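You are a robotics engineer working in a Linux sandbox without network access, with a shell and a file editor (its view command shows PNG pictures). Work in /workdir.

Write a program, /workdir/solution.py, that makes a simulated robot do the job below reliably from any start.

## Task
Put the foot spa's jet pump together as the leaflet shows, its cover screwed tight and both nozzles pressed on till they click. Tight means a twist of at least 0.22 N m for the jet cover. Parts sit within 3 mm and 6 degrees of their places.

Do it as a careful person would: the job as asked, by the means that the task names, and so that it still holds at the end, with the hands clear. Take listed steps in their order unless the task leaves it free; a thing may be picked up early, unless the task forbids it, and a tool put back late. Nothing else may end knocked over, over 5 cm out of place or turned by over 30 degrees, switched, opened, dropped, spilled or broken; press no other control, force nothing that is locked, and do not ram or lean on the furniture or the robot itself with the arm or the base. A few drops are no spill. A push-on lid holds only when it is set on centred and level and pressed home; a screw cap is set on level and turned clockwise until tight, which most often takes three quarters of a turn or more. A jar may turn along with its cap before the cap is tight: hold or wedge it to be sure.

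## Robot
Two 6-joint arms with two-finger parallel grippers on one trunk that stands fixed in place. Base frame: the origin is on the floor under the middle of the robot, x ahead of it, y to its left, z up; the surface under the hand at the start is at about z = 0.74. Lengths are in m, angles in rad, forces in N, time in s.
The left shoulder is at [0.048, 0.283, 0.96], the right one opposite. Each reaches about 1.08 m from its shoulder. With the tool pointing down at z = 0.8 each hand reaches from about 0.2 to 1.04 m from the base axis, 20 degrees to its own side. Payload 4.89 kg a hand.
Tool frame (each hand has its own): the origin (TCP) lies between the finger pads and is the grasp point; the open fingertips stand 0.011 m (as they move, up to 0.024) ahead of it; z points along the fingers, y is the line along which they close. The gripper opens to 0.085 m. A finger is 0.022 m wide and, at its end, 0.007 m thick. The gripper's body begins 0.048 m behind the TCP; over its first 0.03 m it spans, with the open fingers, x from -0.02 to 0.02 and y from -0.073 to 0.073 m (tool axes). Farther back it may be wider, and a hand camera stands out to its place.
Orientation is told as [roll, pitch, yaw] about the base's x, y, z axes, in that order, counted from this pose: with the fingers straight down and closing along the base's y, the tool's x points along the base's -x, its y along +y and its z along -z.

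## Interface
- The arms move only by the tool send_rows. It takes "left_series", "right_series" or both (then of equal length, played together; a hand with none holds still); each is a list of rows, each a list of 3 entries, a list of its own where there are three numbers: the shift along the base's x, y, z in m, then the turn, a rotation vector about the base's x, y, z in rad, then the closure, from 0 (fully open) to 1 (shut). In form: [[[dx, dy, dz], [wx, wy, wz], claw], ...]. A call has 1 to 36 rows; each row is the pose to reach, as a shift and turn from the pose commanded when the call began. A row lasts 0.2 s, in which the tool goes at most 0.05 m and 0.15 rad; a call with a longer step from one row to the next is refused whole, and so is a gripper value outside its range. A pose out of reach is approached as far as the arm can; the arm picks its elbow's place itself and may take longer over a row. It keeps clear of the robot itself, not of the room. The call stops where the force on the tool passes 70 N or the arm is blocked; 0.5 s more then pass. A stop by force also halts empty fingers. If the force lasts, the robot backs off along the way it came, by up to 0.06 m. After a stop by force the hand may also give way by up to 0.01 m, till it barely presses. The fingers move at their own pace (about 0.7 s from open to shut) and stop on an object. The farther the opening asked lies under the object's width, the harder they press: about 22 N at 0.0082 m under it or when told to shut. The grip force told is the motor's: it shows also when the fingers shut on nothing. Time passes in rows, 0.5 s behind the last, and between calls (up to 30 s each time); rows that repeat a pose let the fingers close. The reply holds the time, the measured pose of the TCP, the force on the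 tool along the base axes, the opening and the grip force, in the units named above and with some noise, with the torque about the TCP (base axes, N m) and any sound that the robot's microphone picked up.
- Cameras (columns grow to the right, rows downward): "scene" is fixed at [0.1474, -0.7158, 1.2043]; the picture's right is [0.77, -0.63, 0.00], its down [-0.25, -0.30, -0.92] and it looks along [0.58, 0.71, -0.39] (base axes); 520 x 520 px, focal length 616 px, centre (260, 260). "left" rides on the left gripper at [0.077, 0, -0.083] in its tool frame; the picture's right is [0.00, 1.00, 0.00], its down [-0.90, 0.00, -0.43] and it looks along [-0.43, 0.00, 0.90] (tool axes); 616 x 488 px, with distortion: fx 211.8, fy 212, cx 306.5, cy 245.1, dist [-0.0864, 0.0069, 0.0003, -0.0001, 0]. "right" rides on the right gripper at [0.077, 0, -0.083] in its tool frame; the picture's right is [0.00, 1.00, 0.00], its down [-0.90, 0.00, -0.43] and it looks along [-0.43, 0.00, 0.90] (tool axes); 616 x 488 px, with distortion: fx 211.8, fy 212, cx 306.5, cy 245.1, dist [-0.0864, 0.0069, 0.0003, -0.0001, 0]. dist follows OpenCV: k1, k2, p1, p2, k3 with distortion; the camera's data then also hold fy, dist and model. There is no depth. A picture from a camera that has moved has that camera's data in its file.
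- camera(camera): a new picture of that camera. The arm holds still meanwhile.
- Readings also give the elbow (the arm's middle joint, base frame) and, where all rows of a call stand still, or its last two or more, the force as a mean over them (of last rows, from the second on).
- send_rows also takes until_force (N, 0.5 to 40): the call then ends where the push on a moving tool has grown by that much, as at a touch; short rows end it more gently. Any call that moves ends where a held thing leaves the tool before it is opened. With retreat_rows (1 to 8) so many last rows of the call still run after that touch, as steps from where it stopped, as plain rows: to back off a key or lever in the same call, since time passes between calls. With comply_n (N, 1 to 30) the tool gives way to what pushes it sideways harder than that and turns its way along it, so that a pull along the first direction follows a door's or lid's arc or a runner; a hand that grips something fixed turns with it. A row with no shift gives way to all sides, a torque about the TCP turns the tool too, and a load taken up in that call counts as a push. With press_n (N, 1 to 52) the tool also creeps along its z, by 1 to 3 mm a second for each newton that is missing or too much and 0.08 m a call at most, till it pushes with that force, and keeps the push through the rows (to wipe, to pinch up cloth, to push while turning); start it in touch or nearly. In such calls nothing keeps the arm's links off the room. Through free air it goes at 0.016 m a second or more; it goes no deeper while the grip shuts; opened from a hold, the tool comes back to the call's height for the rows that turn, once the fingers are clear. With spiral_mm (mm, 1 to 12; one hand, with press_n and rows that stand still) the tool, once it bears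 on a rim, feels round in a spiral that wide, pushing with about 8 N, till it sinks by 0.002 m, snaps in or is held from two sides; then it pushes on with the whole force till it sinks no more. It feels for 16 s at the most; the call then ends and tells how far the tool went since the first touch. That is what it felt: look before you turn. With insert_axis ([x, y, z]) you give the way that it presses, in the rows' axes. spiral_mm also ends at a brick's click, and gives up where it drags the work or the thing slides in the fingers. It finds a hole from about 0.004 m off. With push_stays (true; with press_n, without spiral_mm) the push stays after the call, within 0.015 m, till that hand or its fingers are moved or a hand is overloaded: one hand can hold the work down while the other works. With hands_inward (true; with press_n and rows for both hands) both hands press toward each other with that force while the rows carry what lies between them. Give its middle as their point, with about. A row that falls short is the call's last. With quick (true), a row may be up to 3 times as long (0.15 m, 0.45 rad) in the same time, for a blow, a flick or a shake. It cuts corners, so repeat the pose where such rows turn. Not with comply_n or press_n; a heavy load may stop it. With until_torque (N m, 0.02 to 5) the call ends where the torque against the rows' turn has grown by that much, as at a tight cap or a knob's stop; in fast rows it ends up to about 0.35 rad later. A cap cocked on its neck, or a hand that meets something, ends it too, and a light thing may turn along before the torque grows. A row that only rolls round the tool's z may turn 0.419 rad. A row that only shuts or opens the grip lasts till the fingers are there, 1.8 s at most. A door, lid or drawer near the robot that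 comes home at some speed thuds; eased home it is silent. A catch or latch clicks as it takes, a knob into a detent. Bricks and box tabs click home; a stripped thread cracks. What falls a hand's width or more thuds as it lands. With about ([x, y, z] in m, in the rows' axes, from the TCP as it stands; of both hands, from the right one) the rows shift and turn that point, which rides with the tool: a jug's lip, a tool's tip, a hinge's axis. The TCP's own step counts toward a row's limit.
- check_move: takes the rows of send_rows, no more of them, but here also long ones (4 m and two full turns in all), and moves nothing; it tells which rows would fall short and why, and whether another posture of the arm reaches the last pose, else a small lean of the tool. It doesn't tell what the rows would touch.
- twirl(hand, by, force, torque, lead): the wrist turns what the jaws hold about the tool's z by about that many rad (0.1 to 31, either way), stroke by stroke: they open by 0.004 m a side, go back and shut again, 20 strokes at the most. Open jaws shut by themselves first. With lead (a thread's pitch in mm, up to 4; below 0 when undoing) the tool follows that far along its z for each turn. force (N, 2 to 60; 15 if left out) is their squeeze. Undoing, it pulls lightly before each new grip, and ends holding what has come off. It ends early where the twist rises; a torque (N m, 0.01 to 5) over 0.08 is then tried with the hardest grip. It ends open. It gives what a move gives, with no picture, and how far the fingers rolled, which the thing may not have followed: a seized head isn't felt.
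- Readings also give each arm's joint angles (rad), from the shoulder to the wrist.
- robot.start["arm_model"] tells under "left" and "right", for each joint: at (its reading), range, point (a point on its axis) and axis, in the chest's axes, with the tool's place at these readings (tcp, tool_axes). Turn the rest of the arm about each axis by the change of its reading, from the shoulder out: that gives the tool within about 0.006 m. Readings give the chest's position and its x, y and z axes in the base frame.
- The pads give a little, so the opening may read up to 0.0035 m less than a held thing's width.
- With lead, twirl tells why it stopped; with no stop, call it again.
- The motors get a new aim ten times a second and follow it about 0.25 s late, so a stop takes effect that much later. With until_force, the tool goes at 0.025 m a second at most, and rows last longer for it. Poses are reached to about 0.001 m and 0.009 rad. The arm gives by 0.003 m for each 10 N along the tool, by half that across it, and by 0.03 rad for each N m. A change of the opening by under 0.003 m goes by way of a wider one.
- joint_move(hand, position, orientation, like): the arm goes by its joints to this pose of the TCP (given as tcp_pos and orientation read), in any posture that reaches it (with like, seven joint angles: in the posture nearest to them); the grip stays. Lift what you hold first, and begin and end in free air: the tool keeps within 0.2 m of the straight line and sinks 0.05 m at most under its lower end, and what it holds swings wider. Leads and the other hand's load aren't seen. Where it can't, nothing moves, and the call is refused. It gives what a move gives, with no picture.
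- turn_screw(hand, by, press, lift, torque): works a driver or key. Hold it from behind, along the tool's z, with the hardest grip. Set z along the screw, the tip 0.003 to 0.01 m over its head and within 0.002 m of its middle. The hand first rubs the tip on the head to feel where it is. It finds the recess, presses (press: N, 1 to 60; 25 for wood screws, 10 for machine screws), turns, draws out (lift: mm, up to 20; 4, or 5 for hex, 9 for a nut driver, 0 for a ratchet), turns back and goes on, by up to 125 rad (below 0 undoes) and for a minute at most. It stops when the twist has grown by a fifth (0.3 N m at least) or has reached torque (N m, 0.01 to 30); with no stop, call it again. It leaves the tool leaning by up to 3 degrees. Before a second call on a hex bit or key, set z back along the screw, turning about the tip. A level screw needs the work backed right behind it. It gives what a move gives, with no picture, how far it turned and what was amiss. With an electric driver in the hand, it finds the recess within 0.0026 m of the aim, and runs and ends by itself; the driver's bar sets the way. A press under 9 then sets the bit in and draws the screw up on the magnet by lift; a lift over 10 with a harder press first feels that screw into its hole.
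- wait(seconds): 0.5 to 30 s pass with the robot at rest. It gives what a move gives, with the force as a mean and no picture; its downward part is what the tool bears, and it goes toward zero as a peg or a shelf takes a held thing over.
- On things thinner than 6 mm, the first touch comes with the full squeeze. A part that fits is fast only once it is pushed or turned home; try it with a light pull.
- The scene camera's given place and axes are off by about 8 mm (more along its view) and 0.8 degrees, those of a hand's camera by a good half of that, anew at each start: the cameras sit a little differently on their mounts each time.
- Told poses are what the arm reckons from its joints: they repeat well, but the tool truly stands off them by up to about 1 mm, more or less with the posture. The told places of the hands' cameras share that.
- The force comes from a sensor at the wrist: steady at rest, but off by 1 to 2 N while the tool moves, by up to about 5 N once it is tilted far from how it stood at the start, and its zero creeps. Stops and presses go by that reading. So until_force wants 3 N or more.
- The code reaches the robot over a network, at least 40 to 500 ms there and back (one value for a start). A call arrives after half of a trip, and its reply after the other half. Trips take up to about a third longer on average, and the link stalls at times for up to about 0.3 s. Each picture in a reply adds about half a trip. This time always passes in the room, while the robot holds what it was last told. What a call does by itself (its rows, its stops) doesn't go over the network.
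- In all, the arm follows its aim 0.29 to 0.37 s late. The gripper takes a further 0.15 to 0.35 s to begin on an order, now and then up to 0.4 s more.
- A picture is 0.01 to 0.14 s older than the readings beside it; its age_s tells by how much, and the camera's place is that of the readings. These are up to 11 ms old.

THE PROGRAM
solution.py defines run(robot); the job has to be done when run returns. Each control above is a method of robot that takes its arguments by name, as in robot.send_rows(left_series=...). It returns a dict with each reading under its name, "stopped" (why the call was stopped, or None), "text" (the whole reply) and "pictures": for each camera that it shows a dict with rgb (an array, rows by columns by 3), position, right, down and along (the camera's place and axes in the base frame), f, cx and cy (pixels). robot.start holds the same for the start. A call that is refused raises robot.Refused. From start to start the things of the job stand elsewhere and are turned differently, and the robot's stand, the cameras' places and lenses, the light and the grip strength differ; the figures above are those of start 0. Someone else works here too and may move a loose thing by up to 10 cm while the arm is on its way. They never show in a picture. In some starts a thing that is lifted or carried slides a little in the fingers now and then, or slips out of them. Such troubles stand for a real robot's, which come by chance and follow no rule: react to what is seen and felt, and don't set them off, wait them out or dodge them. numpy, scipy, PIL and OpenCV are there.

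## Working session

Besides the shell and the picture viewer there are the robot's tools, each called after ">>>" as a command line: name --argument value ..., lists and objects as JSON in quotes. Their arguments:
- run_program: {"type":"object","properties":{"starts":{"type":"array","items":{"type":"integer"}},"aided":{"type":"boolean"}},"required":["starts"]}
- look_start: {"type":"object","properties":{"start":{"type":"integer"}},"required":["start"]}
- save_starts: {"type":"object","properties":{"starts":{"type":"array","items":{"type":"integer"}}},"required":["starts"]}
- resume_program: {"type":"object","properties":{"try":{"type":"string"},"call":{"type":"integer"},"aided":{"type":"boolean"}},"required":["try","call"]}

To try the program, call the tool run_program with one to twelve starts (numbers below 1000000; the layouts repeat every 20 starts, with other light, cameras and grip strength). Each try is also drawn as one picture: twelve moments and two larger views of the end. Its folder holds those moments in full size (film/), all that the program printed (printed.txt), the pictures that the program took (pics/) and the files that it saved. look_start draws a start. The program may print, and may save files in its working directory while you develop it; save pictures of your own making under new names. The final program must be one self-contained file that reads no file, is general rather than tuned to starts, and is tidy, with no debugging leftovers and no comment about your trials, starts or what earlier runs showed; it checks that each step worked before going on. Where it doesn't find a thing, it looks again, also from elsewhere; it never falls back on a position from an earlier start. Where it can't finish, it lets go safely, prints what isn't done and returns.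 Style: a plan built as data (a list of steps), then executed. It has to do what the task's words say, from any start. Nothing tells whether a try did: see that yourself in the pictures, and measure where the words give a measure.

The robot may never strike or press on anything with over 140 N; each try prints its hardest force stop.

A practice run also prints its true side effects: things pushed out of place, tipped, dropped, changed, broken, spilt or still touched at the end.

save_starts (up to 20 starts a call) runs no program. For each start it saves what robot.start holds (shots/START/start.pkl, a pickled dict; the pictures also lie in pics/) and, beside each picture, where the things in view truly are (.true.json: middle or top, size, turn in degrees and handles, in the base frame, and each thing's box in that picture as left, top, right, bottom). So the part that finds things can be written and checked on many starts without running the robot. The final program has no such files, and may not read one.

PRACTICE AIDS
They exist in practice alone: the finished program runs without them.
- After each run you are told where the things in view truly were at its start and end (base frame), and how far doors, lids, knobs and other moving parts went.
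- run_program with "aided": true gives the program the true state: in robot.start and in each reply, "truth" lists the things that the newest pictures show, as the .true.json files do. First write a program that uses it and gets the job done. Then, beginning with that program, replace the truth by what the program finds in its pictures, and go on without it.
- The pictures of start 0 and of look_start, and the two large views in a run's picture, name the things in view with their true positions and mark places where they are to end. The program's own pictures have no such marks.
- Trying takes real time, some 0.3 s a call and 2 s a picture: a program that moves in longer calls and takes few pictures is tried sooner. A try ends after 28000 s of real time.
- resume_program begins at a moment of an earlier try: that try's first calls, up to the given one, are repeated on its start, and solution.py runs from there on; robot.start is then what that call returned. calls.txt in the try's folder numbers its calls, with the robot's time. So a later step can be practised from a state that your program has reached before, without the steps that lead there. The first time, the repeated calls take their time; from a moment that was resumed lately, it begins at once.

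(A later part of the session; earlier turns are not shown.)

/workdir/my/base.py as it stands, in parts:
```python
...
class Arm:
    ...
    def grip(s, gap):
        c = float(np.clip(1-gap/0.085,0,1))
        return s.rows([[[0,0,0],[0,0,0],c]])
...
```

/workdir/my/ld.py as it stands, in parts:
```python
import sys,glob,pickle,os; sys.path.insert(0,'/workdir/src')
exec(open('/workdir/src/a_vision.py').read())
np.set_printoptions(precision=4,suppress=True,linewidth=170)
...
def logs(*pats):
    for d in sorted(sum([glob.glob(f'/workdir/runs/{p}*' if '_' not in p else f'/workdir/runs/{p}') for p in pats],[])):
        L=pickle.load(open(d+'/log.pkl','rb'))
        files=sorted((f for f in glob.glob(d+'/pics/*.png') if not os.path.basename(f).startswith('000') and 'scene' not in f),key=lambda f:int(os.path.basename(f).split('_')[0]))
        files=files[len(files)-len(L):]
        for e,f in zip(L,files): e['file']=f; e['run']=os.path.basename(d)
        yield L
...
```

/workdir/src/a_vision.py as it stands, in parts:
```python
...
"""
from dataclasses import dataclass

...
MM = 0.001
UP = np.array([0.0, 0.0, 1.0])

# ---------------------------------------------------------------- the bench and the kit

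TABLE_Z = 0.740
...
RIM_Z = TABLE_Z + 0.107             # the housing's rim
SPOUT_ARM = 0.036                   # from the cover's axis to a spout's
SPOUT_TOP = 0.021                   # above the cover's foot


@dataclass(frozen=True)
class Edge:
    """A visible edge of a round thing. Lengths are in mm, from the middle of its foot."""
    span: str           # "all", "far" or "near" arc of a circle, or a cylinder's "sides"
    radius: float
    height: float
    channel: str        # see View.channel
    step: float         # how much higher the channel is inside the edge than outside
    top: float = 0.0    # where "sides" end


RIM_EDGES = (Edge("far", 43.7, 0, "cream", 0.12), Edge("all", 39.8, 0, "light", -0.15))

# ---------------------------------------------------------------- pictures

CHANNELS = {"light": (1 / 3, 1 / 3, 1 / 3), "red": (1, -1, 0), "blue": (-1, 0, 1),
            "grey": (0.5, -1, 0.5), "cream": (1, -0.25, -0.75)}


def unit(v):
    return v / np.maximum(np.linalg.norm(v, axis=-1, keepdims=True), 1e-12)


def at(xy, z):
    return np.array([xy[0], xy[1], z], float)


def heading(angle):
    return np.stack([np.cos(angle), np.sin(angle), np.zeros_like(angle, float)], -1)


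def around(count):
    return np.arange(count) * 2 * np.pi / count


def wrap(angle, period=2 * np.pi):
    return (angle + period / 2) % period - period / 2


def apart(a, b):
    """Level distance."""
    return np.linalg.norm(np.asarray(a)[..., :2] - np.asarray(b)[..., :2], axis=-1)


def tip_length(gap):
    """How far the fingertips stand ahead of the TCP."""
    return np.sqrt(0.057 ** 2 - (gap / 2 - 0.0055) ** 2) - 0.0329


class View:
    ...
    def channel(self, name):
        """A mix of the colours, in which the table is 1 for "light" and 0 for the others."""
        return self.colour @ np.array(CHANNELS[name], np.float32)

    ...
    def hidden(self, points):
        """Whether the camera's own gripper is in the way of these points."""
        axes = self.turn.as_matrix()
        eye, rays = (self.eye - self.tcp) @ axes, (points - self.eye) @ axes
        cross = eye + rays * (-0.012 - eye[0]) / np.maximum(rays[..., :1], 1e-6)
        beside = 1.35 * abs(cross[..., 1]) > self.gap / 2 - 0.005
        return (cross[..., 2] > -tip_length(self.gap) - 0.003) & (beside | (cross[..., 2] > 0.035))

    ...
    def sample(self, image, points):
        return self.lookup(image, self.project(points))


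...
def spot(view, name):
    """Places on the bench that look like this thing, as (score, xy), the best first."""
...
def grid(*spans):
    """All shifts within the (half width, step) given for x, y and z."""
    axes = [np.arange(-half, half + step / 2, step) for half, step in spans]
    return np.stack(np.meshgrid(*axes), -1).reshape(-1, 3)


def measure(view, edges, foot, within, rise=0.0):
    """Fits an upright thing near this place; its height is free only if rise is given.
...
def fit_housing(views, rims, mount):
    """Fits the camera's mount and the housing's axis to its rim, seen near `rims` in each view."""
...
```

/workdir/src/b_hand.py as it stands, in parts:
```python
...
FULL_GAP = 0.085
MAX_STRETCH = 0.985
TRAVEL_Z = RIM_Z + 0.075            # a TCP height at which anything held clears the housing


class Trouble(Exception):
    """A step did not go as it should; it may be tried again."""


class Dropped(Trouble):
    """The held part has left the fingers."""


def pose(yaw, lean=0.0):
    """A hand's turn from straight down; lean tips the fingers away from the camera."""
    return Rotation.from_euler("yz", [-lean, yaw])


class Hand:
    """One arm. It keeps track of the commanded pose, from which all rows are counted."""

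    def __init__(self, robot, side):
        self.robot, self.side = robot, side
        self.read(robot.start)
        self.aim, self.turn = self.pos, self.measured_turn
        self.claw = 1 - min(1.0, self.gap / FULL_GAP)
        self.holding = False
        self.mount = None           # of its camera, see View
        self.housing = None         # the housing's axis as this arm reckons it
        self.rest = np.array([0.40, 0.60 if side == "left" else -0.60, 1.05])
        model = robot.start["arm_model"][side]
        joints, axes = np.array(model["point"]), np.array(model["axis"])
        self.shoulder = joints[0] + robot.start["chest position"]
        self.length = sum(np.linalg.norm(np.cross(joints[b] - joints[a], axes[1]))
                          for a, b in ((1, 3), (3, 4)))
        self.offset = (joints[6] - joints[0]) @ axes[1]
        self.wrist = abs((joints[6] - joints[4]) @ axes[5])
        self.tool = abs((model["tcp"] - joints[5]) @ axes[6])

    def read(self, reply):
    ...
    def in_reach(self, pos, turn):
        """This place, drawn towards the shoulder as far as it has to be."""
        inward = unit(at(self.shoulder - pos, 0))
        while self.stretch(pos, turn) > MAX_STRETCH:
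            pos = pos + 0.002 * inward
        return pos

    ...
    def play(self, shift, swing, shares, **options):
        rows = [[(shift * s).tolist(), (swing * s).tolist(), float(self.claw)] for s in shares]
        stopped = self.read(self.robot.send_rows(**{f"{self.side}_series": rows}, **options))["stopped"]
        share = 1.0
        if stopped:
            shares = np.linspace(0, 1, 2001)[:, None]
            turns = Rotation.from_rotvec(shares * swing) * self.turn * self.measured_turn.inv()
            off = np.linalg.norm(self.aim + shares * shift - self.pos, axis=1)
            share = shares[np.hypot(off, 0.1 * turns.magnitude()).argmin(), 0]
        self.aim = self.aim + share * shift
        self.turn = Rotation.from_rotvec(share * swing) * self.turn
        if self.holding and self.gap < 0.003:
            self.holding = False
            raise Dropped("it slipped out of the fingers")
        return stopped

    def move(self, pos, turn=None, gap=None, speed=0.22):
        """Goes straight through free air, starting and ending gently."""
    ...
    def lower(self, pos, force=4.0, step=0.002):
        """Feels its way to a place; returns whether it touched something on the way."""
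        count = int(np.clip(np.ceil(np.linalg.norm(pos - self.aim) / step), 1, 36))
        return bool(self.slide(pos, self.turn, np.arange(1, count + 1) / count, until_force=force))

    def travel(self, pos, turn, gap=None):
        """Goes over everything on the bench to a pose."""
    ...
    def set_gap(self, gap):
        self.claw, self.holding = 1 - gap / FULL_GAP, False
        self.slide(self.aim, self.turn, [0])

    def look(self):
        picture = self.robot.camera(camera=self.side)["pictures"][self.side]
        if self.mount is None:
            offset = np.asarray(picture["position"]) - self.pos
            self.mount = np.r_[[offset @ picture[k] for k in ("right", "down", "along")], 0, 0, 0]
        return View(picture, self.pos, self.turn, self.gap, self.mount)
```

```bash
cd /workdir && grep -B3 -A2 "touched early" runs/01*/notes.txt | cut -c1-200; python3 - <<'E'
import re
p='/workdir/src/a_vision.py'; s=open(p).read()
s=s.replace('''SPOUT_TOP = 0.021                   # above the cover's foot
''','''SPOUT_TOP = 0.021                   # above the cover's foot
PLATE = (0.065, 0.055)              # half sides of the plate on which the pump is bolted
LEAFLET_HALF, LEAFLET_DEPTH, LEAFLET_HEIGHT = 0.21, 0.14, 0.265
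''')
s=s.replace('''RIM_EDGES = (Edge("far", 43.7, 0, "cream", 0.12), Edge("all", 39.8, 0, "light", -0.15))
''','''@dataclass(frozen=True)
class Part:
    name: str
    height: float
    radius: float
    width: float        # where it is gripped
    grip: float         # how far the fingertips then are above its foot
    catch: float        # z of its foot where it may catch on its way home
    seat: float         # z of its foot once it is set in place
    home: float         # the same after a push
    edges: tuple


SHAFT = Part("shaft", 0.038, 0.004, 0.008, 0.024, RIM_Z - 0.038, RIM_Z - 0.048, RIM_Z - 0.048,
             (Edge("far", 4.1, 37.3, "blue", -0.3), Edge("sides", 4.4, 15, "blue", -0.3, 36)))
BUSH = Part("bush", 0.009, 0.010, 0.020, 0.0025, RIM_Z - 0.010, RIM_Z - 0.038, RIM_Z - 0.038,
            (Edge("far", 9.7, 9, "red", 0.5), Edge("all", 3.9, 9.5, "red", -0.3),
             Edge("sides", 9.7, 2, "red", 0.4, 9)))
IMPELLER = Part("impeller", 0.022, 0.026, 0.018, 0.0155, RIM_Z - 0.010, RIM_Z - 0.029, RIM_Z - 0.029,
                (Edge("far", 25.7, 6.7, "blue", 0.3), Edge("near", 25.6, 4, "blue", 0.25),
                 Edge("all", 3.9, 22, "blue", -0.2)))
SCREEN = Part("screen", 0.017, 0.0395, 0.014, 0.006, RIM_Z, RIM_Z - 0.006, RIM_Z - 0.006,
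              (Edge("all", 39, 3, "grey", 0.08), Edge("far", 6.7, 17, "light", -0.25),
               Edge("sides", 6.8, 6, "light", -0.25, 16)))
COVER = Part("cover", 0.028, 0.049, 0.040, 0.017, RIM_Z, RIM_Z - 0.003, RIM_Z - 0.003,
             (Edge("far", 48.7, 11.7, "grey", 0.1), Edge("near", 49, 10, "grey", 0.1)))
NOZZLE = Part("nozzle", 0.018, 0.009, 0.015, 0.0105, RIM_Z + 0.014, RIM_Z + 0.009, RIM_Z + 0.004,
              (Edge("far", 7.5, 17.7, "light", -0.35), Edge("sides", 7.5, 11, "light", -0.3, 18),
               Edge("all", 2.6, 18.3, "light", -0.1)))
COVER_TIGHT_Z = RIM_Z - 0.008       # of the cover's foot
RIM_EDGES = (Edge("far", 43.7, 0, "cream", 0.12), Edge("all", 39.8, 0, "light", -0.15))
MOUTH_EDGES = (Edge("all", 2.7, 0, "light", -0.15),)
''')
s+='''

def spout_yaw(view, foot):
    """The direction of the line through the spouts of a cover with its foot here."""
    light = view.channel("light")
    mouths = foot + UP * SPOUT_TOP + SPOUT_ARM * heading(around(420))

    def ring(radius):
        return np.nan_to_num(view.sample(light, mouths[:, None] + radius * MM * heading(around(12))))

    dark = np.sort(ring(3.8), 1)[:, :6].mean(1) - ring(1.2).mean(1)
    pair = mouths.reshape(2, -1, 3)[:, dark.reshape(2, -1).sum(0).argmax()]
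    (a, a_agrees), (b, b_agrees) = (measure(view, MOUTH_EDGES, mouth, 0.002) for mouth in pair)
    if min(a_agrees, b_agrees) < 0.5 or abs(apart(a, b) - 2 * SPOUT_ARM) > 0.004:
        raise Trouble("the cover's spouts were not made out")
    return np.arctan2(a[1] - b[1], a[0] - b[0])


def rise_across(view, channel, lines, normals, step):
    """How clearly (up to 1) the channel rises along the normals, for each line of points."""
    image = view.channel(channel)
    rise = view.sample(image, lines + normals) - view.sample(image, lines - normals)
    return np.nan_to_num(np.tanh(rise / step) * ~view.hidden(lines)).mean(1)


def plate_yaw(view, housing):
    """The direction of the long side of the pump's plate."""
    yaws, score = np.arange(0, np.pi, 0.01)[:, None], 0
    for k in range(4):
        out, along = heading(yaws + k * np.pi / 2), heading(yaws + (k + 1) * np.pi / 2)
        side = out * PLATE[k % 2] + along * np.linspace(-1, 1, 30)[:, None] * PLATE[1 - k % 2]
        score += rise_across(view, "grey", at(housing, TABLE_Z + 0.003) + side, -0.003 * out, 0.06)
    return yaws[score.argmax(), 0]


def leaflet_face(view, housing):
    """Points all over the face of the leaflet that leans behind the pump; none if it is not seen."""
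    yaws, distances = np.meshgrid(np.arange(-0.5, 0.5, 0.02), np.arange(0.1, 0.4, 0.004))
    backs = heading(yaws.reshape(-1, 1))
    feet = at(housing, TABLE_Z) + distances.reshape(-1, 1, 1) * backs
    lines = feet + np.arange(-0.4, 0.4, 0.01)[:, None] * np.cross(UP, backs)
    score = rise_across(view, "cream", lines, 0.005 * backs, 0.08)
    if score.max() < 0.08:
        return np.zeros((0, 3))
    line, back = lines[score.argmax()], backs[score.argmax(), 0]
    paper = rise_across(view, "cream", line[:, None], 0.005 * back, 0.08) - 0.3 * ~view.hidden(line)
    count = round(2 * LEAFLET_HALF / 0.01) + 3
    first = np.convolve(paper, np.ones(count), "valid").argmax()
    slope = LEAFLET_DEPTH * back + LEAFLET_HEIGHT * UP
    return (line[first:first + count:2, None] + np.linspace(0, 1, 14)[:, None] * slope).reshape(-1, 3)
'''
s=s.replace('''# ---------------------------------------------------------------- the bench and the kit
''','''
class Trouble(Exception):
    """A step did not go as it should; it may be tried again."""


class Stuck(Exception):
    """The job cannot go on."""


# ---------------------------------------------------------------- the bench and the kit
''')
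open(p,'w').write(s)

p='/workdir/src/b_hand.py'; s=open(p).read()
s=s.replace('''class Trouble(Exception):
    """A step did not go as it should; it may be tried again."""


class Dropped(Trouble):
    """The held part has left the fingers."""


''','')
s=s.replace('''MAX_STRETCH = 0.985
''','''FINGER_HALF = 0.011
MAX_STRETCH = 0.985
MAX_TWIST = 2.8                     # of a wrist, either way
''')
s=s.replace('''class Hand:
''','''def hull(gap):
    """Balls (x, y, z, radius) that wrap a hand which points straight down, from its TCP."""
    tip = 0.006 - tip_length(gap)
    side = np.array([(0.006, gap / 2 + 0.004, tip, 0.006), (-0.006, gap / 2 + 0.004, tip, 0.006),
                     (0, gap / 2 + 0.004, tip + 0.018, 0.012), (0, gap / 2 + 0.012, tip + 0.042, 0.018),
                     (0, gap / 8 + 0.040, 0.060, 0.024)])
    body = [(0, 0, 0.070, 0.030), (0, 0, 0.105, 0.042), (0, 0, 0.170, 0.050), (0, 0, 0.240, 0.060),
            (-0.082, 0, 0.094, 0.032)]
    return np.vstack([side, side * [1, -1, 1, 1], body])


@dataclass
class Load:
    """A part in a hand."""
    part: Part
    foot: np.ndarray    # from the TCP, with the hand straight down
    lean: float         # of the hand, when the part is upright
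    yaw: float          # of the part, less the hand's


class Hand:
''',1)
s=s.replace("self.holding = False\n        self.mount","self.load = None\n        self.mount")
s=s.replace('''        self.turn = Rotation.from_rotvec(share * swing) * self.turn
        if self.holding and self.gap < 0.003:
            self.holding = False
            raise Dropped("it slipped out of the fingers")
''','''        self.turn = Rotation.from_rotvec(share * swing) * self.turn
        if "now the measured one" in (stopped or ""):
            self.aim, self.turn = self.pos, self.measured_turn
        if self.load and (self.gap < 0.003 or "left the tool" in (stopped or "")):
            self.load = None
            raise Trouble("it slipped out of the fingers")
''')
s=s.replace("self.claw, self.holding = 1 - gap / FULL_GAP, False","self.claw, self.load = 1 - min(gap / FULL_GAP, 1), None")
open(p,'w').write(s)
E
cat > src/c_job.py <<'E'


# ---------------------------------------------------------------- what is known of the bench

MIDDLE = np.array([0.72, 0.05])     # of the hands' common reach
LOOKOUTS = ((0.04, -0.05), (0.20, -0.10), (0.02, -0.20), (0.20, 0.10), (0.02, 0.20), (-0.15, 0.20),
            (0.12, 0.38), (-0.18, 0.01), (-0.15, -0.25), (0.12, -0.42))    # from the housing
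LOOKOUT_Z = 1.0
TWISTS = (0.0, 1.2, -1.2, 2.2, -2.2)    # a new try comes with the wrist turned anew
SIZES = {"block": (0.043, 0.018), **{p.name: (p.radius, p.height)
                                     for p in (BUSH, IMPELLER, SCREEN, COVER, NOZZLE)}}


class Bench:
    """The two hands, and where things were last seen."""

    def __init__(self, robot):
        self.hands = {side: Hand(robot, side) for side in ("left", "right")}
        self.hand = self.hands["right"]     # the one at work
        self.housing = MIDDLE
        self.plate_yaw = None
        self.spout_yaw = None               # of the tight cover
        self.leaflet = np.zeros((0, 3))
        self.seen = {name: [] for name in SIZES}
        self.setbacks = 0

    @property
    def twist(self):
        return TWISTS[self.setbacks % len(TWISTS)]

    def use(self, hand):
        """Sends every hand but this one to rest."""
        for other in self.hands.values():
            if other is not hand and np.linalg.norm(other.aim - other.rest) > 0.01:
                other.travel(other.rest, pose(other.bearing(other.rest)))
        self.hand = hand or self.hand
        return hand

    def pump_stretch(self, hand):
        far_spout = self.housing + SPOUT_ARM * unit(self.housing - hand.shoulder[:2])
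        return hand.stretch(at(far_spout, RIM_Z + 0.055), pose(0))

    def fitters(self):
        """The hands that reach all over the pump."""
        limit = max(MAX_STRETCH - 0.005, min(map(self.pump_stretch, self.hands.values())))
        return [hand for hand in self.hands.values() if self.pump_stretch(hand) <= limit]

    def fitter(self):
        return self.use(self.hand if self.hand in self.fitters() else self.fitters()[0])

    def goal(self, hand, spout):
        """The axis of the housing (0) or of a spout (1 or -1), as this hand reckons it."""
        return hand.housing + (spout and spout * SPOUT_ARM * heading(self.spout_yaw)[:2])

    def look_from(self, lookout):
        hand = self.use(self.hands["left" if lookout[1] > 0 else "right"])
        hand.travel(hand.in_reach(at(self.housing + lookout, LOOKOUT_Z), pose(0)), pose(0), FULL_GAP)
        return hand.look()

    def note(self, view):
        """Takes in the loose things that this view shows."""
        for name, known in self.seen.items():
            found = [(score, xy) for score, xy in spot(view, name)
                     if score > 0.68 and apart(xy, self.housing) > 0.07]
            found += [(0.99 * score, xy) for score, xy in known
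                      if all(apart(xy, new) > 0.02 for _, new in found)]
            self.seen[name] = sorted(found, key=lambda sighting: -sighting[0])
        return view

    def forget(self, place, radius, names=SIZES):
        for name in names:
            self.seen[name] = [(score, xy) for score, xy in self.seen[name] if apart(xy, place) > radius]

    def search(self, name):
        """Yields places where this thing may be, and looks from more sides when they run out."""
        tried = []
        for lookout in (None,) + LOOKOUTS:
            if lookout:
                self.note(self.look_from(lookout))
            while self.seen[name]:
                xy = self.seen[name].pop(0)[1]
                if sum(apart(xy, old) < 0.015 for old in tried) < 2:
                    tried.append(xy)
                    yield xy
                    self.setbacks += 1

    def posts(self):
        """Everything that stands in a hand's way, as upright cylinders (x, y, top, radius)."""
        posts = [(*self.housing, RIM_Z + 0.022 * (self.spout_yaw is not None), 0.05)]
        posts += [(*point, 0.012) for point in self.leaflet]
        for name, (radius, height) in SIZES.items():
            posts += [(*xy, TABLE_Z + height, radius + 0.002) for _, xy in self.seen[name]]
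        return np.array(posts)


def room(posts, tcp, turn, gap):
    """The least distance between a hand at this pose and the posts."""
    balls = hull(gap)
    middles = (tcp + turn.apply(balls[:, :3]))[:, None]
    beside, above = apart(middles, posts) - posts[:, 3], middles[..., 2] - posts[:, 2]
    inside = np.minimum(np.maximum(beside, above), 0)
    return (np.hypot(np.maximum(beside, 0), np.maximum(above, 0)) + inside - balls[:, 3:]).min()


def crowding(clearance):
    return 30 * max(0, 0.02 - clearance) + 200 * max(0, 0.006 - clearance)


# ---------------------------------------------------------------- taking parts up

LEANS = (0.0, 0.15, -0.15, 0.3, -0.3, 0.45, -0.45)
SPARE_GAP = 0.022                   # round a part that is to be gripped
LOOSE_GAP = 0.008                   # round a part that is let go


def grip_place(part, foot, yaw, lean):
    """The TCP for a grip on an upright part. A leaning hand grips near its fingers' low corner."""
    back = np.clip(0.02 * lean, -0.006, 0.006)
    height = part.grip + (FINGER_HALF - abs(back)) * abs(np.sin(lean))
    return foot + height * UP + pose(yaw, lean).apply([back, 0, tip_length(part.width)])


def choose_grip(bench, hands, part, foot, spouts=None):
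    """The hand, yaw and lean that grip an upright part with the most room and the least ado."""
    posts, grips = bench.posts(), []
    posts = posts[apart(posts, foot) > part.radius + 0.005]
    for hand in hands:
        fits = hand in bench.fitters()
        for lean, twist in product(LEANS, np.linspace(-MAX_TWIST, MAX_TWIST, 29)):
            yaw = hand.bearing(foot) + twist
            turn, tcp = pose(yaw, lean), grip_place(part, foot, yaw, lean)
            stretch = hand.stretch(tcp, turn)
            if stretch > MAX_STRETCH - 0.005 or spouts is not None and abs(wrap(yaw - spouts, np.pi)) > 0.5:
                continue
            on_the_way = (tcp + hand.in_reach(at(tcp, TRAVEL_Z), turn)) / 2
            clearance = min(room(posts, place, turn, part.width + SPARE_GAP) for place in (tcp, on_the_way))
            ado = abs(lean) + 0.5 * (bool(lean) or not fits) + 0.1 * (hand is not bench.hand)
            cost = crowding(clearance) + ado + 0.02 * abs(twist - bench.twist) + stretch
            grips.append((cost, clearance, hand, yaw, lean))
    if not grips:
        raise Trouble(f"the {part.name} is out of reach")
    _, clearance, hand, yaw, lean = min(grips, key=lambda grip: grip[0])
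    if clearance < -0.004:
        raise Trouble(f"there is no room to grip the {part.name}")
    return hand, yaw, lean


def hover(hand, place, turn):
    hand.travel(hand.in_reach(at(place, TRAVEL_Z), turn), turn, FULL_GAP)


def close_on(hand, part, tcp):
    """Goes down round a part and grips it."""
    if hand.lower(tcp, step=0.004):
        if hand.pos[2] > tcp[2] + 0.003:
            raise Trouble(f"the fingers met something on their way to the {part.name}")
        hand.move(hand.aim + 0.001 * UP)
    hand.set_gap(0)
    if abs(hand.gap - part.width) > 0.004:
        raise Trouble(f"the fingers did not close on the {part.name}")


def take(bench, part, xy):
    """Looks closely at this place and takes the part up if it is there."""
    patch, rest = ("block", TABLE_Z + 0.006) if part is SHAFT else (part.name, TABLE_Z)
    hand, yaw, lean = choose_grip(bench, bench.hands.values(), part, at(xy, rest))
    hover(bench.use(hand), xy, pose(yaw, lean))
    view = bench.note(hand.look())
    xy = next((place for _, place in bench.seen[patch] if apart(place, xy) < 0.02), xy)
    bench.forget(xy, 0.01, [patch])
    foot, agreement = measure(view, part.edges, at(xy, rest), 0.008)
    if agreement < 0.4:
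        return None
    spouts = spout_yaw(view, foot) if part is COVER else None
    _, yaw, lean = choose_grip(bench, [hand], part, foot, spouts)
    turn = pose(yaw, lean)
    hover(hand, foot, turn)
    above = grip_place(part, foot, yaw, lean) + (part.height - part.grip + 0.004) * UP
    wide = FULL_GAP if part.radius > 0.03 else part.width + SPARE_GAP
    hand.move(hand.in_reach(above + 0.008 * UP, turn), turn, wide)
    foot, agreement = measure(hand.look(), part.edges, foot, 0.006)
    if agreement < 0.4:
        hand.travel(hand.in_reach(at(foot, LOOKOUT_Z - 0.03), turn), turn, FULL_GAP)
        bench.note(hand.look())
        return None
    tcp = grip_place(part, foot, yaw, lean)
    hand.move(at(tcp, above[2]), gap=part.width + SPARE_GAP)
    close_on(hand, part, tcp)
    bench.forget(foot, part.radius + 0.005)
    held = turn.inv().apply(foot - hand.pos) * [1, 0, 1]
    hand.load = Load(part, held, lean, 0.0 if spouts is None else spouts - yaw)
    hand.move(hand.aim + 0.015 * UP, speed=0.08)
    return hand


def set_aside(bench, hand):
    """Stands the held part on a free place from which it can be taken to the pump."""
    load, posts, fitters, places = hand.load, bench.posts(), bench.fitters(), []
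    for foot in at(MIDDLE - [0.09, 0], TABLE_Z) + grid((0.15, 0.03), (0.33, 0.03), (0, 1)):
        turn = pose(hand.bearing(foot), load.lean)
        tcp = foot - turn.apply(load.foot)
        stretch = max(hand.stretch(at(tcp, TRAVEL_Z), turn),
                      min(fitter.stretch(at(foot, TRAVEL_Z), pose(0)) for fitter in fitters))
        free = (apart(posts, foot) - posts[:, 3]).min() - load.part.radius
        clearance = min(room(posts, tcp, turn, load.part.width + LOOSE_GAP) / 2, free / 3)
        places.append((crowding(clearance) + 50 * max(0, stretch - 0.95) + 0.1 * apart(foot, hand.aim), foot))
    foot = min(places, key=lambda place: place[0])[1]
    turn = pose(hand.bearing(foot), load.lean)
    tcp = foot - turn.apply(load.foot)
    hand.travel(tcp + 0.035 * UP, turn)
    hand.lower(tcp + 0.006 * UP, step=0.005) or hand.lower(tcp - 0.006 * UP, step=0.001)
    let_go(hand)
    bench.seen[load.part.name].insert(0, (1.0, foot[:2]))


def let_go(hand):
    hand.set_gap(hand.gap + LOOSE_GAP)
    hand.move(hand.in_reach(at(hand.aim, max(hand.aim[2], TRAVEL_Z)), hand.turn))


def fetch(bench, part):
    """Returns a hand that holds the part upright and reaches the pump with it."""
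    for xy in bench.search("block" if part is SHAFT else part.name):
        hand = take(bench, part, xy)
        if hand and not hand.load.lean and hand in bench.fitters():
            return hand
        if hand:
            set_aside(bench, hand)
    raise Trouble(f"the {part.name} was not found")


# ---------------------------------------------------------------- the steps

RIM_VIEWS = ((0.05, 0.103, 0.0), (0.0, 0.043, 1.3), (0.0, 0.043, 0.0), (0.0, 0.043, -1.3))
FEELS = sorted((shift for shift in grid((0.0036, 0.0012), (0.0024, 0.0012), (0, 1))
                if np.hypot(shift[0], 1.4 * shift[1]) < 0.0038),
               key=lambda shift: np.hypot(shift[0], 1.4 * shift[1]))
HEIGHT_TOLERANCE = 0.0015
SNAP_FORCE, PRESS_FORCE, TOUCH_FORCE = 16.0, 22.0, 6.0
SNUG_TWIST, TIGHT_TWIST = 0.15, 0.36


def find_pump(bench):
    for lookout in LOOKOUTS:
        found = spot(bench.look_from(lookout), "housing")
        if found and found[0][0] > 0.55:
            bench.housing = found[0][1]
            return
    raise Trouble("the pump was not found")


def survey(bench, side):
    """Measures this hand's camera against the housing's rim, then looks the bench over with it."""
    hand, views, rims = bench.use(bench.hands[side]), [], []
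    bearing = hand.bearing(bench.housing)
    for ahead, height, twist in RIM_VIEWS:
        turn = pose(bearing + twist + bench.twist / 4)
        middle = np.mean(rims, 0) if rims else bench.housing
        place = hand.in_reach(at(middle, RIM_Z + height) + ahead * heading(bearing), turn)
        (hand.move if views else hand.travel)(place, turn, FULL_GAP)
        views.append(hand.look())
        rims.append(measure(views[-1], RIM_EDGES, at(middle, RIM_Z), 0.022, 0.015)[0])
    mount, housing, agreement = fit_housing(views, rims, hand.mount)
    if agreement < 0.5:
        find_pump(bench)
        raise Trouble("the housing's rim was not made out")
    hand.mount, hand.housing, bench.housing = mount, housing, housing
    bench.plate_yaw, bench.leaflet = plate_yaw(views[0], housing), leaflet_face(views[0], housing)
    for lookout in LOOKOUTS[1:5]:
        if (lookout[1] > 0) == (side == "left"):
            bench.note(bench.look_from(lookout))


def feel_in(hand, part, goal):
    """Lowers the held part to its seat, trying places close by if it catches."""
    held, fall = hand.turn.apply(hand.load.foot), part.catch - part.seat
    clear, stops = hand.aim[2], []

    def sink(shift):
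        tcp = at(goal, part.seat) + hand.turn.apply(shift) - held
        if stops:
            hand.move(at(hand.aim, clear))
            hand.move(at(tcp, clear))
        hand.lower(tcp - 0.004 * UP, step=0.0015)
        return hand.pos[2] - tcp[2]

    for shift in FEELS:
        stops.append(sink(shift))
        if stops[-1] < fall / 2 or np.ptp(stops) > 0.6 * fall:
            break
    deepest = next(i for i, stop in enumerate(stops) if stop < min(stops) + 0.0005)
    if deepest < len(stops) - 1:
        sink(FEELS[deepest])


def fit(bench, part, spout=0):
    """Fetches a part and sets it in its place."""
    hand = fetch(bench, part)
    goal = bench.goal(hand, spout)
    yaw = bearing = hand.bearing(goal)
    if part is COVER:
        yaw = bench.plate_yaw + THREAD_TURN - hand.load.yaw
    if part is NOZZLE:
        yaw = bench.spout_yaw
    turn = pose(bearing + wrap(yaw - bearing, np.pi))
    hand.travel(at(goal, part.catch + 0.007) - turn.apply(hand.load.foot), turn)
    feel_in(hand, part, goal)
    if part is NOZZLE:
        hand.lower(hand.aim - 0.02 * UP, SNAP_FORCE, 0.001)
    let_go(hand)


def feel_foot(bench, part, spout, lowest):
    """Pushes on the top of a part in the pump; returns its foot's z, or None if it is not there."""
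    hand = bench.fitter()
    goal, gap = bench.goal(hand, spout), max(0.002, part.width - LOOSE_GAP)
    bearing, reach = hand.bearing(goal), part.height + tip_length(gap)
    yaw = bench.spout_yaw if spout else hand.turn.as_euler("xyz")[2]
    hand.travel(at(goal, TRAVEL_Z), pose(bearing + wrap(yaw - bearing, np.pi)))
    hand.set_gap(gap)
    hand.move(at(goal, part.catch + reach + 0.008))
    if hand.lower(at(goal, lowest + reach - 0.004), TOUCH_FORCE) and part is NOZZLE:
        hand.lower(hand.aim - 0.02 * UP, PRESS_FORCE, 0.001)
    z = hand.pos[2] - reach
    return z if z > lowest - 2 * HEIGHT_TOLERANCE else None


def pinch(hand, part, foot, twist):
    """Centres and rights a part that has caught, by a short grip at its top."""
    turn = pose(hand.bearing(foot) + twist)
    top = foot + (part.height + tip_length(part.width)) * UP
    hand.move(top + 0.012 * UP)
    hand.move(top + 0.012 * UP, turn, part.width + 2 * LOOSE_GAP)
    hand.lower(top - 0.006 * UP)
    hand.set_gap(0)
    let_go(hand)


def is_home(bench, part, spout=0):
    """Pushes the part home and feels its height. One that stands too high is righted."""
    for twist in (0.0, np.pi / 2, 0.0, -np.pi / 2, None):
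        z = feel_foot(bench, part, spout, part.home)
        if z is None or z < part.home + HEIGHT_TOLERANCE:
            return z is not None
        if twist is not None:
            pinch(bench.hand, part, at(bench.goal(bench.hand, spout), z), twist)
    raise Stuck(f"the {part.name} does not go home")


def look_at_spouts(bench, hand, z):
    """The direction of the spouts of the cover on the housing, whose foot is at this z."""
    yaw = hand.bearing(hand.housing) + bench.twist / 2
    hand.travel(hand.in_reach(at(hand.housing, TRAVEL_Z) + 0.06 * heading(yaw), pose(yaw)), pose(yaw), FULL_GAP)
    return spout_yaw(hand.look(), at(hand.housing, z))


def tighten(hand, slack, steps):
    """Turns on in small steps; returns whether the twist grew from slack to a tight one."""
    for _ in range(steps):
        hand.play(0 * UP, -0.03 * UP, (0.5, 1))
        if hand.twist - slack > TIGHT_TWIST:
            return True
    return False


THREAD_TURN = np.radians(530)
PITCH = (COVER.seat - COVER_TIGHT_Z) / THREAD_TURN


def reach_round_boss(bench, hand, z, height, gap):
    """Opens the hand over the cover, between its spouts, with the wrist wound back for a stroke."""
    bearing = hand.bearing(hand.housing)
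    twist = (look_at_spouts(bench, hand, z) - bearing - MAX_TWIST) % np.pi + MAX_TWIST - np.pi
    tcp = at(hand.housing, z + height + tip_length(COVER.width))
    hand.move(hand.in_reach(at(tcp, TRAVEL_Z), hand.turn), pose(bearing + twist), gap)
    hand.move(at(tcp, z + COVER.height + 0.028))
    return tcp, twist


def screw_cover(bench):
    """Turns the cover by its boss, stroke by stroke, until it is tight."""
    hand, z = bench.fitter(), feel_foot(bench, COVER, 0, COVER_TIGHT_Z)
    if z is None:
        raise Stuck("the cover is no longer on the housing")
    for _ in range(6):
        tcp, twist = reach_round_boss(bench, hand, z, COVER.grip, COVER.width + 0.012)
        slack, stroke = hand.twist, min(np.pi, twist + MAX_TWIST - 0.4)
        close_on(hand, COVER, tcp)
        snug = hand.play(-PITCH * stroke * UP * (z > COVER_TIGHT_Z), -stroke * UP,
                         np.arange(1, 25) / 24, until_torque=SNUG_TWIST)
        z = max(COVER_TIGHT_Z, z - PITCH * stroke)
        tight = snug and tighten(hand, slack, 12)
        let_go(hand)
        if snug:
            break
    if not tight:
        # The pads slide on the boss: the sides of the open fingers push the spouts round instead.
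        tcp, _ = reach_round_boss(bench, hand, z, 0.012, 0.057)
        hand.lower(tcp)
        hand.play(0 * UP, -0.9 * UP, np.arange(1, 9) / 8, until_torque=SNUG_TWIST)
        tight = tighten(hand, slack, 30)
        hand.play(0 * UP, 0.2 * UP, (0.5, 1))
        let_go(hand)
    if not tight:
        raise Trouble("the twist did not rise far enough")
    bench.spout_yaw = look_at_spouts(bench, hand, COVER_TIGHT_Z)


def cover_is_tight(bench):
    if bench.spout_yaw is None:
        return False
    z = feel_foot(bench, COVER, 0, COVER_TIGHT_Z)
    if z is None or z > COVER_TIGHT_Z + HEIGHT_TOLERANCE:
        raise Stuck("the cover is tight but not down on its seat")
    return True


def stand_clear(bench):
    bench.use(None)


# ---------------------------------------------------------------- the plan

@dataclass(frozen=True)
class Step:
    """An action raises Trouble if it fails. Where there is a check, that decides."""
    text: str
    action: Callable
    check: Callable = None
    arguments: tuple = ()


PLAN = [
    Step("find the pump", find_pump),
    Step("look the bench over from the right", survey, None, ("right",)),
    Step("look the bench over from the left", survey, None, ("left",)),
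    Step("stand the shaft in the housing", fit, is_home, (SHAFT,)),
    Step("slide the thrust bush onto the shaft", fit, is_home, (BUSH,)),
    Step("slide the impeller onto the shaft", fit, is_home, (IMPELLER,)),
    Step("lay the hair screen on its ledge", fit, is_home, (SCREEN,)),
    Step("set the jet cover on", fit, is_home, (COVER,)),
    Step("screw the jet cover tight", screw_cover, cover_is_tight),
    Step("press the first nozzle on", fit, is_home, (NOZZLE, 1)),
    Step("press the second nozzle on", fit, is_home, (NOZZLE, -1)),
    Step("take the hands clear", stand_clear),
]
TRIES = 5


def carry_out(bench, step, troubles):
    """Tries a step until it has worked; returns whether it has."""

    def attempt(function, *arguments):
        try:
            return function(bench, *arguments) is not False
        except troubles as trouble:
            print(f"Trouble at '{step.text}': {trouble}")
            bench.setbacks += 1
            empty_hand(bench, troubles)
            return False

    for _ in range(TRIES):
        done = attempt(step.action, *step.arguments)
        if attempt(step.check, *step.arguments) if step.check else done:
            return True
    return False


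def empty_hand(bench, troubles):
    """Puts down what the hand at work holds, and lifts it clear."""
    for _ in range(TRIES):
        with suppress(*troubles):
            return set_aside(bench, bench.hand) if bench.hand.load else let_go(bench.hand)


def run(robot):
    bench, troubles, steps = Bench(robot), (Trouble, robot.Refused), list(PLAN)
    try:
        while steps and carry_out(bench, steps[0], troubles):
            steps.pop(0)
    except Stuck as reason:
        print(f"Giving up: {reason}")
    if steps:
        empty_hand(bench, troubles)
        with suppress(*troubles):
            stand_clear(bench)
        print("Not done: " + "; ".join(step.text for step in steps))
    else:
        print("The jet pump is assembled.")
E
sed -i 's/^from dataclasses import dataclass/from contextlib import suppress\nfrom dataclasses import dataclass\nfrom itertools import product\nfrom typing import Callable/' src/a_vision.py
cat > src/z_dev.py <<'E'


# ======== development harness ========
import pickle as _pk, time as _time, sys as _sys
_LOG = []; _STATE = {}
_NAMES = {'block':'drying block','bush':'thrust bush','impeller':'impeller','screen':'hair screen','cover':'jet cover','nozzle':'jet nozzle','shaft':'ceramic shaft'}
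_F = open('notes.txt', 'w')
def _fmt(a):
    if isinstance(a, np.ndarray): return ('[' + ' '.join(_fmt(x) for x in a.tolist()) + ']' if a.size < 20 else 'arr%s' % (a.shape,)) if a.ndim else _fmt(float(a))
    if isinstance(a, (float, np.floating)): return '%.4g' % round(float(a), 4)
    if isinstance(a, (list, tuple)): return '(' + ' '.join(_fmt(x) for x in a) + ')'
    if isinstance(a, dict): return '{' + ' '.join(f'{k}:{_fmt(x)}' for k, x in a.items()) + '}'
    if isinstance(a, Part): return a.name
    if isinstance(a, Hand): return a.side
    if a is None or isinstance(a, (str, int, bool, np.bool_, np.integer, Exception)): return str(a)
    return '.'
def note(*a):
    _F.write('%d ' % _STATE.get('n', 0) + ' '.join(_fmt(x) for x in a) + '\n'); _F.flush()
def true(name, near=None):
    T = [t for t in _STATE.get('truth') or [] if t['name'] == _NAMES[name]]
    if not T: return None
    t = min(T, key=lambda t: 0 if near is None else np.linalg.norm(np.array(t['centre']) - near))
    return (t['centre'], t['yaw'], t['tilt'])
class _Spy:
    def __init__(s, r): s.r = r
    def __getattr__(s, k):
        f = getattr(s.r, k)
        if k in ('start', 'Refused'): return f
        def g(**kw):
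            r = f(**kw); _STATE['n'] = _STATE.get('n', 0) + 1; _STATE['t'] = r.get('t', _STATE.get('t'))
            if k == 'camera': _STATE['truth'] = r.get('truth'); _STATE['pic'] = r['pictures'][kw['camera']]
            ex = [l for l in r['text'].split('\n') if not l.startswith(('t:', 'left_', 'right_', 'chest', 'left joints', 'right joints', 'taken')) and 'changed by as much as' not in l]
            if ex: note('  >>', ex)
            return r
        return g
_look = Hand.look
def _look2(self):
    v = _look(self); p = dict(_STATE['pic']); p.pop('rgb'); fr = _sys._getframe(1)
    _LOG.append(dict(pic=p, n=_STATE['n'], tcp=self.pos, mount=self.mount, turn=self.turn.as_rotvec(), gap=self.gap, side=self.side, housing=self.housing, truth=_STATE['truth'], tag=(fr.f_code.co_name, getattr(fr.f_locals.get('part'), 'name', None))))
    return v
Hand.look = _look2
def _trace(owner, name, extra=None, before=False):
    f = owner[name] if isinstance(owner, dict) else getattr(owner, name)
    def g(*a, **k):
        if before: note('==', name, a[1:])
        try: r = f(*a, **k)
        except Exception as e: note('!!', name, a, e); raise
        if not before: note(name, a, '->', r, extra(*a) if extra else '')
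        return r
    if isinstance(owner, dict): owner[name] = g
    else: setattr(owner, name, g)
_G = globals()
for _n in ('choose_grip', 'spout_yaw', 'plate_yaw', 'fit_housing', 'feel_foot', 'pinch', 'set_aside', 'take'): _trace(_G, _n)
_trace(_G, 'measure', lambda v, e, f, *a: next((true(p.name, f) for p in (SHAFT, BUSH, IMPELLER, SCREEN, COVER, NOZZLE) if p.edges is e), ''))
_trace(_G, 'tighten', lambda h, *a: (h.twist, h.force))
_trace(Hand, 'lower', lambda h, *a: (h.pos, h.force, h.load and ('foot', h.pos[2] + h.turn.apply(h.load.foot)[2])))
_trace(Hand, 'set_gap', lambda h, *a: (h.gap, h.reply[h.side + '_finger_force']))
_carry = carry_out
def carry_out(bench, step, troubles):
    note('====', step.text); _STATE['bench'] = bench; _STATE['step'] = step; return _carry(bench, step, troubles)
_run = run
def run(robot):
    t0 = _time.process_time(); _STATE['robot'] = _Spy(robot)
    try: _run(_STATE['robot'])
    finally:
        _pk.dump(_LOG, open('log.pkl', 'wb')); note('cpu', _time.process_time() - t0, 't', _STATE.get('t'))
E
cat > mk.sh <<'E'
#!/bin/bash
cd /workdir; cat src/a_vision.py src/b_hand.py src/c_job.py "$@" > solution.py; python3 -m pyflakes solution.py 2>/dev/null; (cd /tmp && python3 -c "exec(open('/workdir/solution.py').read()); print('ok', len(FEELS))")
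E
chmod +x mk.sh; ./mk.sh src/z_dev.py
```

```text
runs/010_start9/notes.txt-50 after ((0.757 0.11 0.818) -115 0)
runs/010_start9/notes.txt-55 high bush [0.6999 0.2023 0.74] 0.8 ((0.701 0.202 0.744) -124 0)
runs/010_start9/notes.txt-57 low bush [0.7004 0.2022 0.74] 0.9 ((0.701 0.202 0.744) -124 0)
runs/010_start9/notes.txt:59 touched early [0.6998 0.2024 0.7665]
runs/010_start9/notes.txt-62 gripped 0.0201 27.3 ([0.6 -0.7 -21.6] 0)
runs/010_start9/notes.txt-64 lifted ([1.1 -0.4 -22.1] 0)
ok 23
```

```bash
cd /workdir && python3 - <<'E'
exec(open('/workdir/my/ld.py').read())
for L in logs('009','010','011'):
    lf=[t for e in L for t in (e['truth'] or []) if 'leaflet' in t['name']][0]
    H=[e['housing'] for e in L if e['housing'] is not None][-1]
    M={x['side']:x['mount'] for x in L}
    e=[e for e in L if e['tag'][0]=='cal' and e['side']=='left'][0]
    e['mount']=M[e['side']]; P=leaflet_face(view(e),H); yaw=np.radians(lf['yaw']+90)
    d=(P-lf['centre']); a=d@heading(yaw); b=d@heading(yaw+np.pi/2)
    print(L[0]['run'],np.round([a.min(),b.min(),b.max()],3),end=' | ')
E
```

```text
009_start1 [-0.098 -0.23   0.211] | 010_start10 [-0.1   -0.233  0.21 ] | 010_start11 [-0.098 -0.217  0.225] | 010_start2 [-0.096 -0.23   0.21 ] | 010_start3 [-0.095 -0.213  0.228] | 010_start4 [-0.103 -0.226  0.217] | 010_start5 [-0.098 -0.229  0.211] | 010_start6 [-0.101 -0.216  0.227] | 010_start7 [-0.096 -0.28   0.16 ] | 010_start8 [-0.1   -0.238  0.205] | 010_start9 [-0.099 -0.285  0.158] | 011_start12 [-0.097 -0.221  0.219] | 011_start13 [-0.094 -0.389  0.051] | 011_start14 [-0.096 -0.23   0.21 ] | 011_start15 [-0.097 -0.23   0.211] | 011_start16 [-0.094 -0.216  0.225] | 011_start17 [-0.099 -0.229  0.214] | 011_start18 [-0.096 -0.227  0.213] | 011_start19 [-0.096 -0.27   0.17 ] | 011_start20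 [-0.098 -0.228  0.214] | 011_start21 [-0.095 -0.224  0.218] | 011_start22 [-0.1   -0.247  0.196] | 011_start30 [-0.097 -0.226  0.215] | 
```

>>> run_program --starts '[0,17,19,4]' --aided true

```text
start 0: the program ran to its end; ended at 529 s after 266 calls; force stops 0; side effects: none; picture: runs/012_start0/film.png
truly, at the start (base frame, m): ceramic shaft middle [0.705, 0.116, 0.765], turned -80.0 degrees; thrust bush middle [0.683, 0.189, 0.744], turned 89.0 degrees; impeller middle [0.812, 0.211, 0.751], turned 168.0 degrees; hair screen middle [0.897, 0.035, 0.748], turned -107.0 degrees; jet cover middle [0.674, -0.395, 0.754], turned -150.0 degrees; jet nozzle middle [0.813, -0.164, 0.749], turned -127.0 degrees; jet nozzle middle [0.756, -0.108, 0.749], turned -92.0 degrees; drying block middle [0.705, 0.116, 0.749], turned -80.0 degrees
truly, at the end (base frame, m): hair screen middle [0.757, 0.01, 0.85], turned -157.0 degrees; jet cover middle [0.757, 0.01, 0.853], turned 87.0 degrees; jet nozzle middle [0.759, 0.046, 0.86], turned -115.0 degrees; jet nozzle middle [0.755, -0.026, 0.86], turned -87.0 degrees
The jet pump is assembled.

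start 17: the program ran to its end; ended at 592 s after 294 calls; force stops 0; side effects: none; picture: runs/012_start17/film.png
truly, at the start (base frame, m): ceramic shaft middle [0.698, 0.225, 0.765], turned -54.0 degrees; thrust bush middle [0.913, 0.288, 0.744], turned -48.0 degrees; impeller middle [0.785, -0.082, 0.751], turned -16.0 degrees; hair screen middle [0.937, -0.081, 0.748], turned 105.0 degrees; jet cover middle [0.787, -0.205, 0.754], turned -139.0 degrees; jet nozzle middle [0.935, 0.133, 0.749], turned 166.0 degrees; jet nozzle middle [0.752, -0.319, 0.749], turned 155.0 degrees; drying block middle [0.698, 0.225, 0.749], turned -54.0 degrees
truly, at the end (base frame, m): jet cover middle [0.807, 0.06, 0.853], turned 87.0 degrees; jet nozzle middle [0.805, 0.024, 0.86], turned 60.0 degrees; jet nozzle middle [0.809, 0.096, 0.86], turned 53.0 degrees
The jet pump is assembled.

start 19: the program ran to its end; ended at 556 s after 270 calls; force stops 0; side effects: none; picture: runs/012_start19/film.png
truly, at the start (base frame, m): ceramic shaft middle [0.591, 0.265, 0.765], turned -103.0 degrees; thrust bush middle [0.767, 0.346, 0.744], turned -25.0 degrees; impeller middle [0.778, 0.474, 0.751], turned 96.0 degrees; hair screen middle [0.841, 0.214, 0.748], turned -170.0 degrees; jet cover middle [0.71, -0.017, 0.754], turned 52.0 degrees; jet nozzle middle [0.886, -0.173, 0.749], turned 58.0 degrees; jet nozzle middle [0.832, -0.052, 0.749], turned 85.0 degrees; drying block middle [0.591, 0.265, 0.749], turned -103.0 degrees
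truly, at the end (base frame, m): jet cover middle [0.707, 0.16, 0.853], turned -89.0 degrees; jet nozzle middle [0.707, 0.124, 0.86], turned -68.0 degrees; jet nozzle middle [0.707, 0.196, 0.86], turned 87.0 degrees
Trouble at 'set the jet cover on': it slipped out of the fingers
The jet pump is assembled.

start 4: the program ran to its end; ended at 602 s after 299 calls; force stops 0; side effects: none; picture: runs/012_start4/film.png
truly, at the start (base frame, m): ceramic shaft middle [0.792, 0.133, 0.765], turned -63.0 degrees; thrust bush middle [0.601, 0.081, 0.744], turned -151.0 degrees; impeller middle [0.618, 0.201, 0.751], turned -119.0 degrees; hair screen middle [0.728, -0.1, 0.748], turned -44.0 degrees; jet cover middle [0.749, -0.248, 0.754], turned -101.0 degrees; jet nozzle middle [0.543, -0.059, 0.749], turned 19.0 degrees; jet nozzle middle [0.52, -0.103, 0.749], turned 153.0 degrees; drying block middle [0.792, 0.133, 0.749], turned -63.0 degrees
truly, at the end (base frame, m): ceramic shaft middle [0.707, 0.06, 0.818], turned 35.0 degrees; thrust bush middle [0.707, 0.06, 0.813], turned -150.0 degrees; impeller middle [0.689, 0.221, 0.751], turned -49.0 degrees; hair screen middle [0.728, -0.1, 0.748], turned -44.0 degrees; jet cover middle [0.749, -0.248, 0.754], turned -101.0 degrees; jet nozzle middle [0.543, -0.059, 0.749], turned 19.0 degrees; jet nozzle middle [0.52, -0.103, 0.749], turned 153.0 degrees
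Trouble at 'slide the impeller onto the shaft': it slipped out of the fingers
Trouble at 'slide the impeller onto the shaft': the impeller was not found
Trouble at 'slide the impeller onto the shaft': the impeller was not found
Trouble at 'slide the impeller onto the shaft': the impeller was not found
Trouble at 'slide the impeller onto the shaft': the impeller was not found
Not done: slide the impeller onto the shaft; lay the hair screen on its ledge; set the jet cover on; screw the jet cover tight; press the first nozzle on; press the second nozzle on; take the hands clear
```

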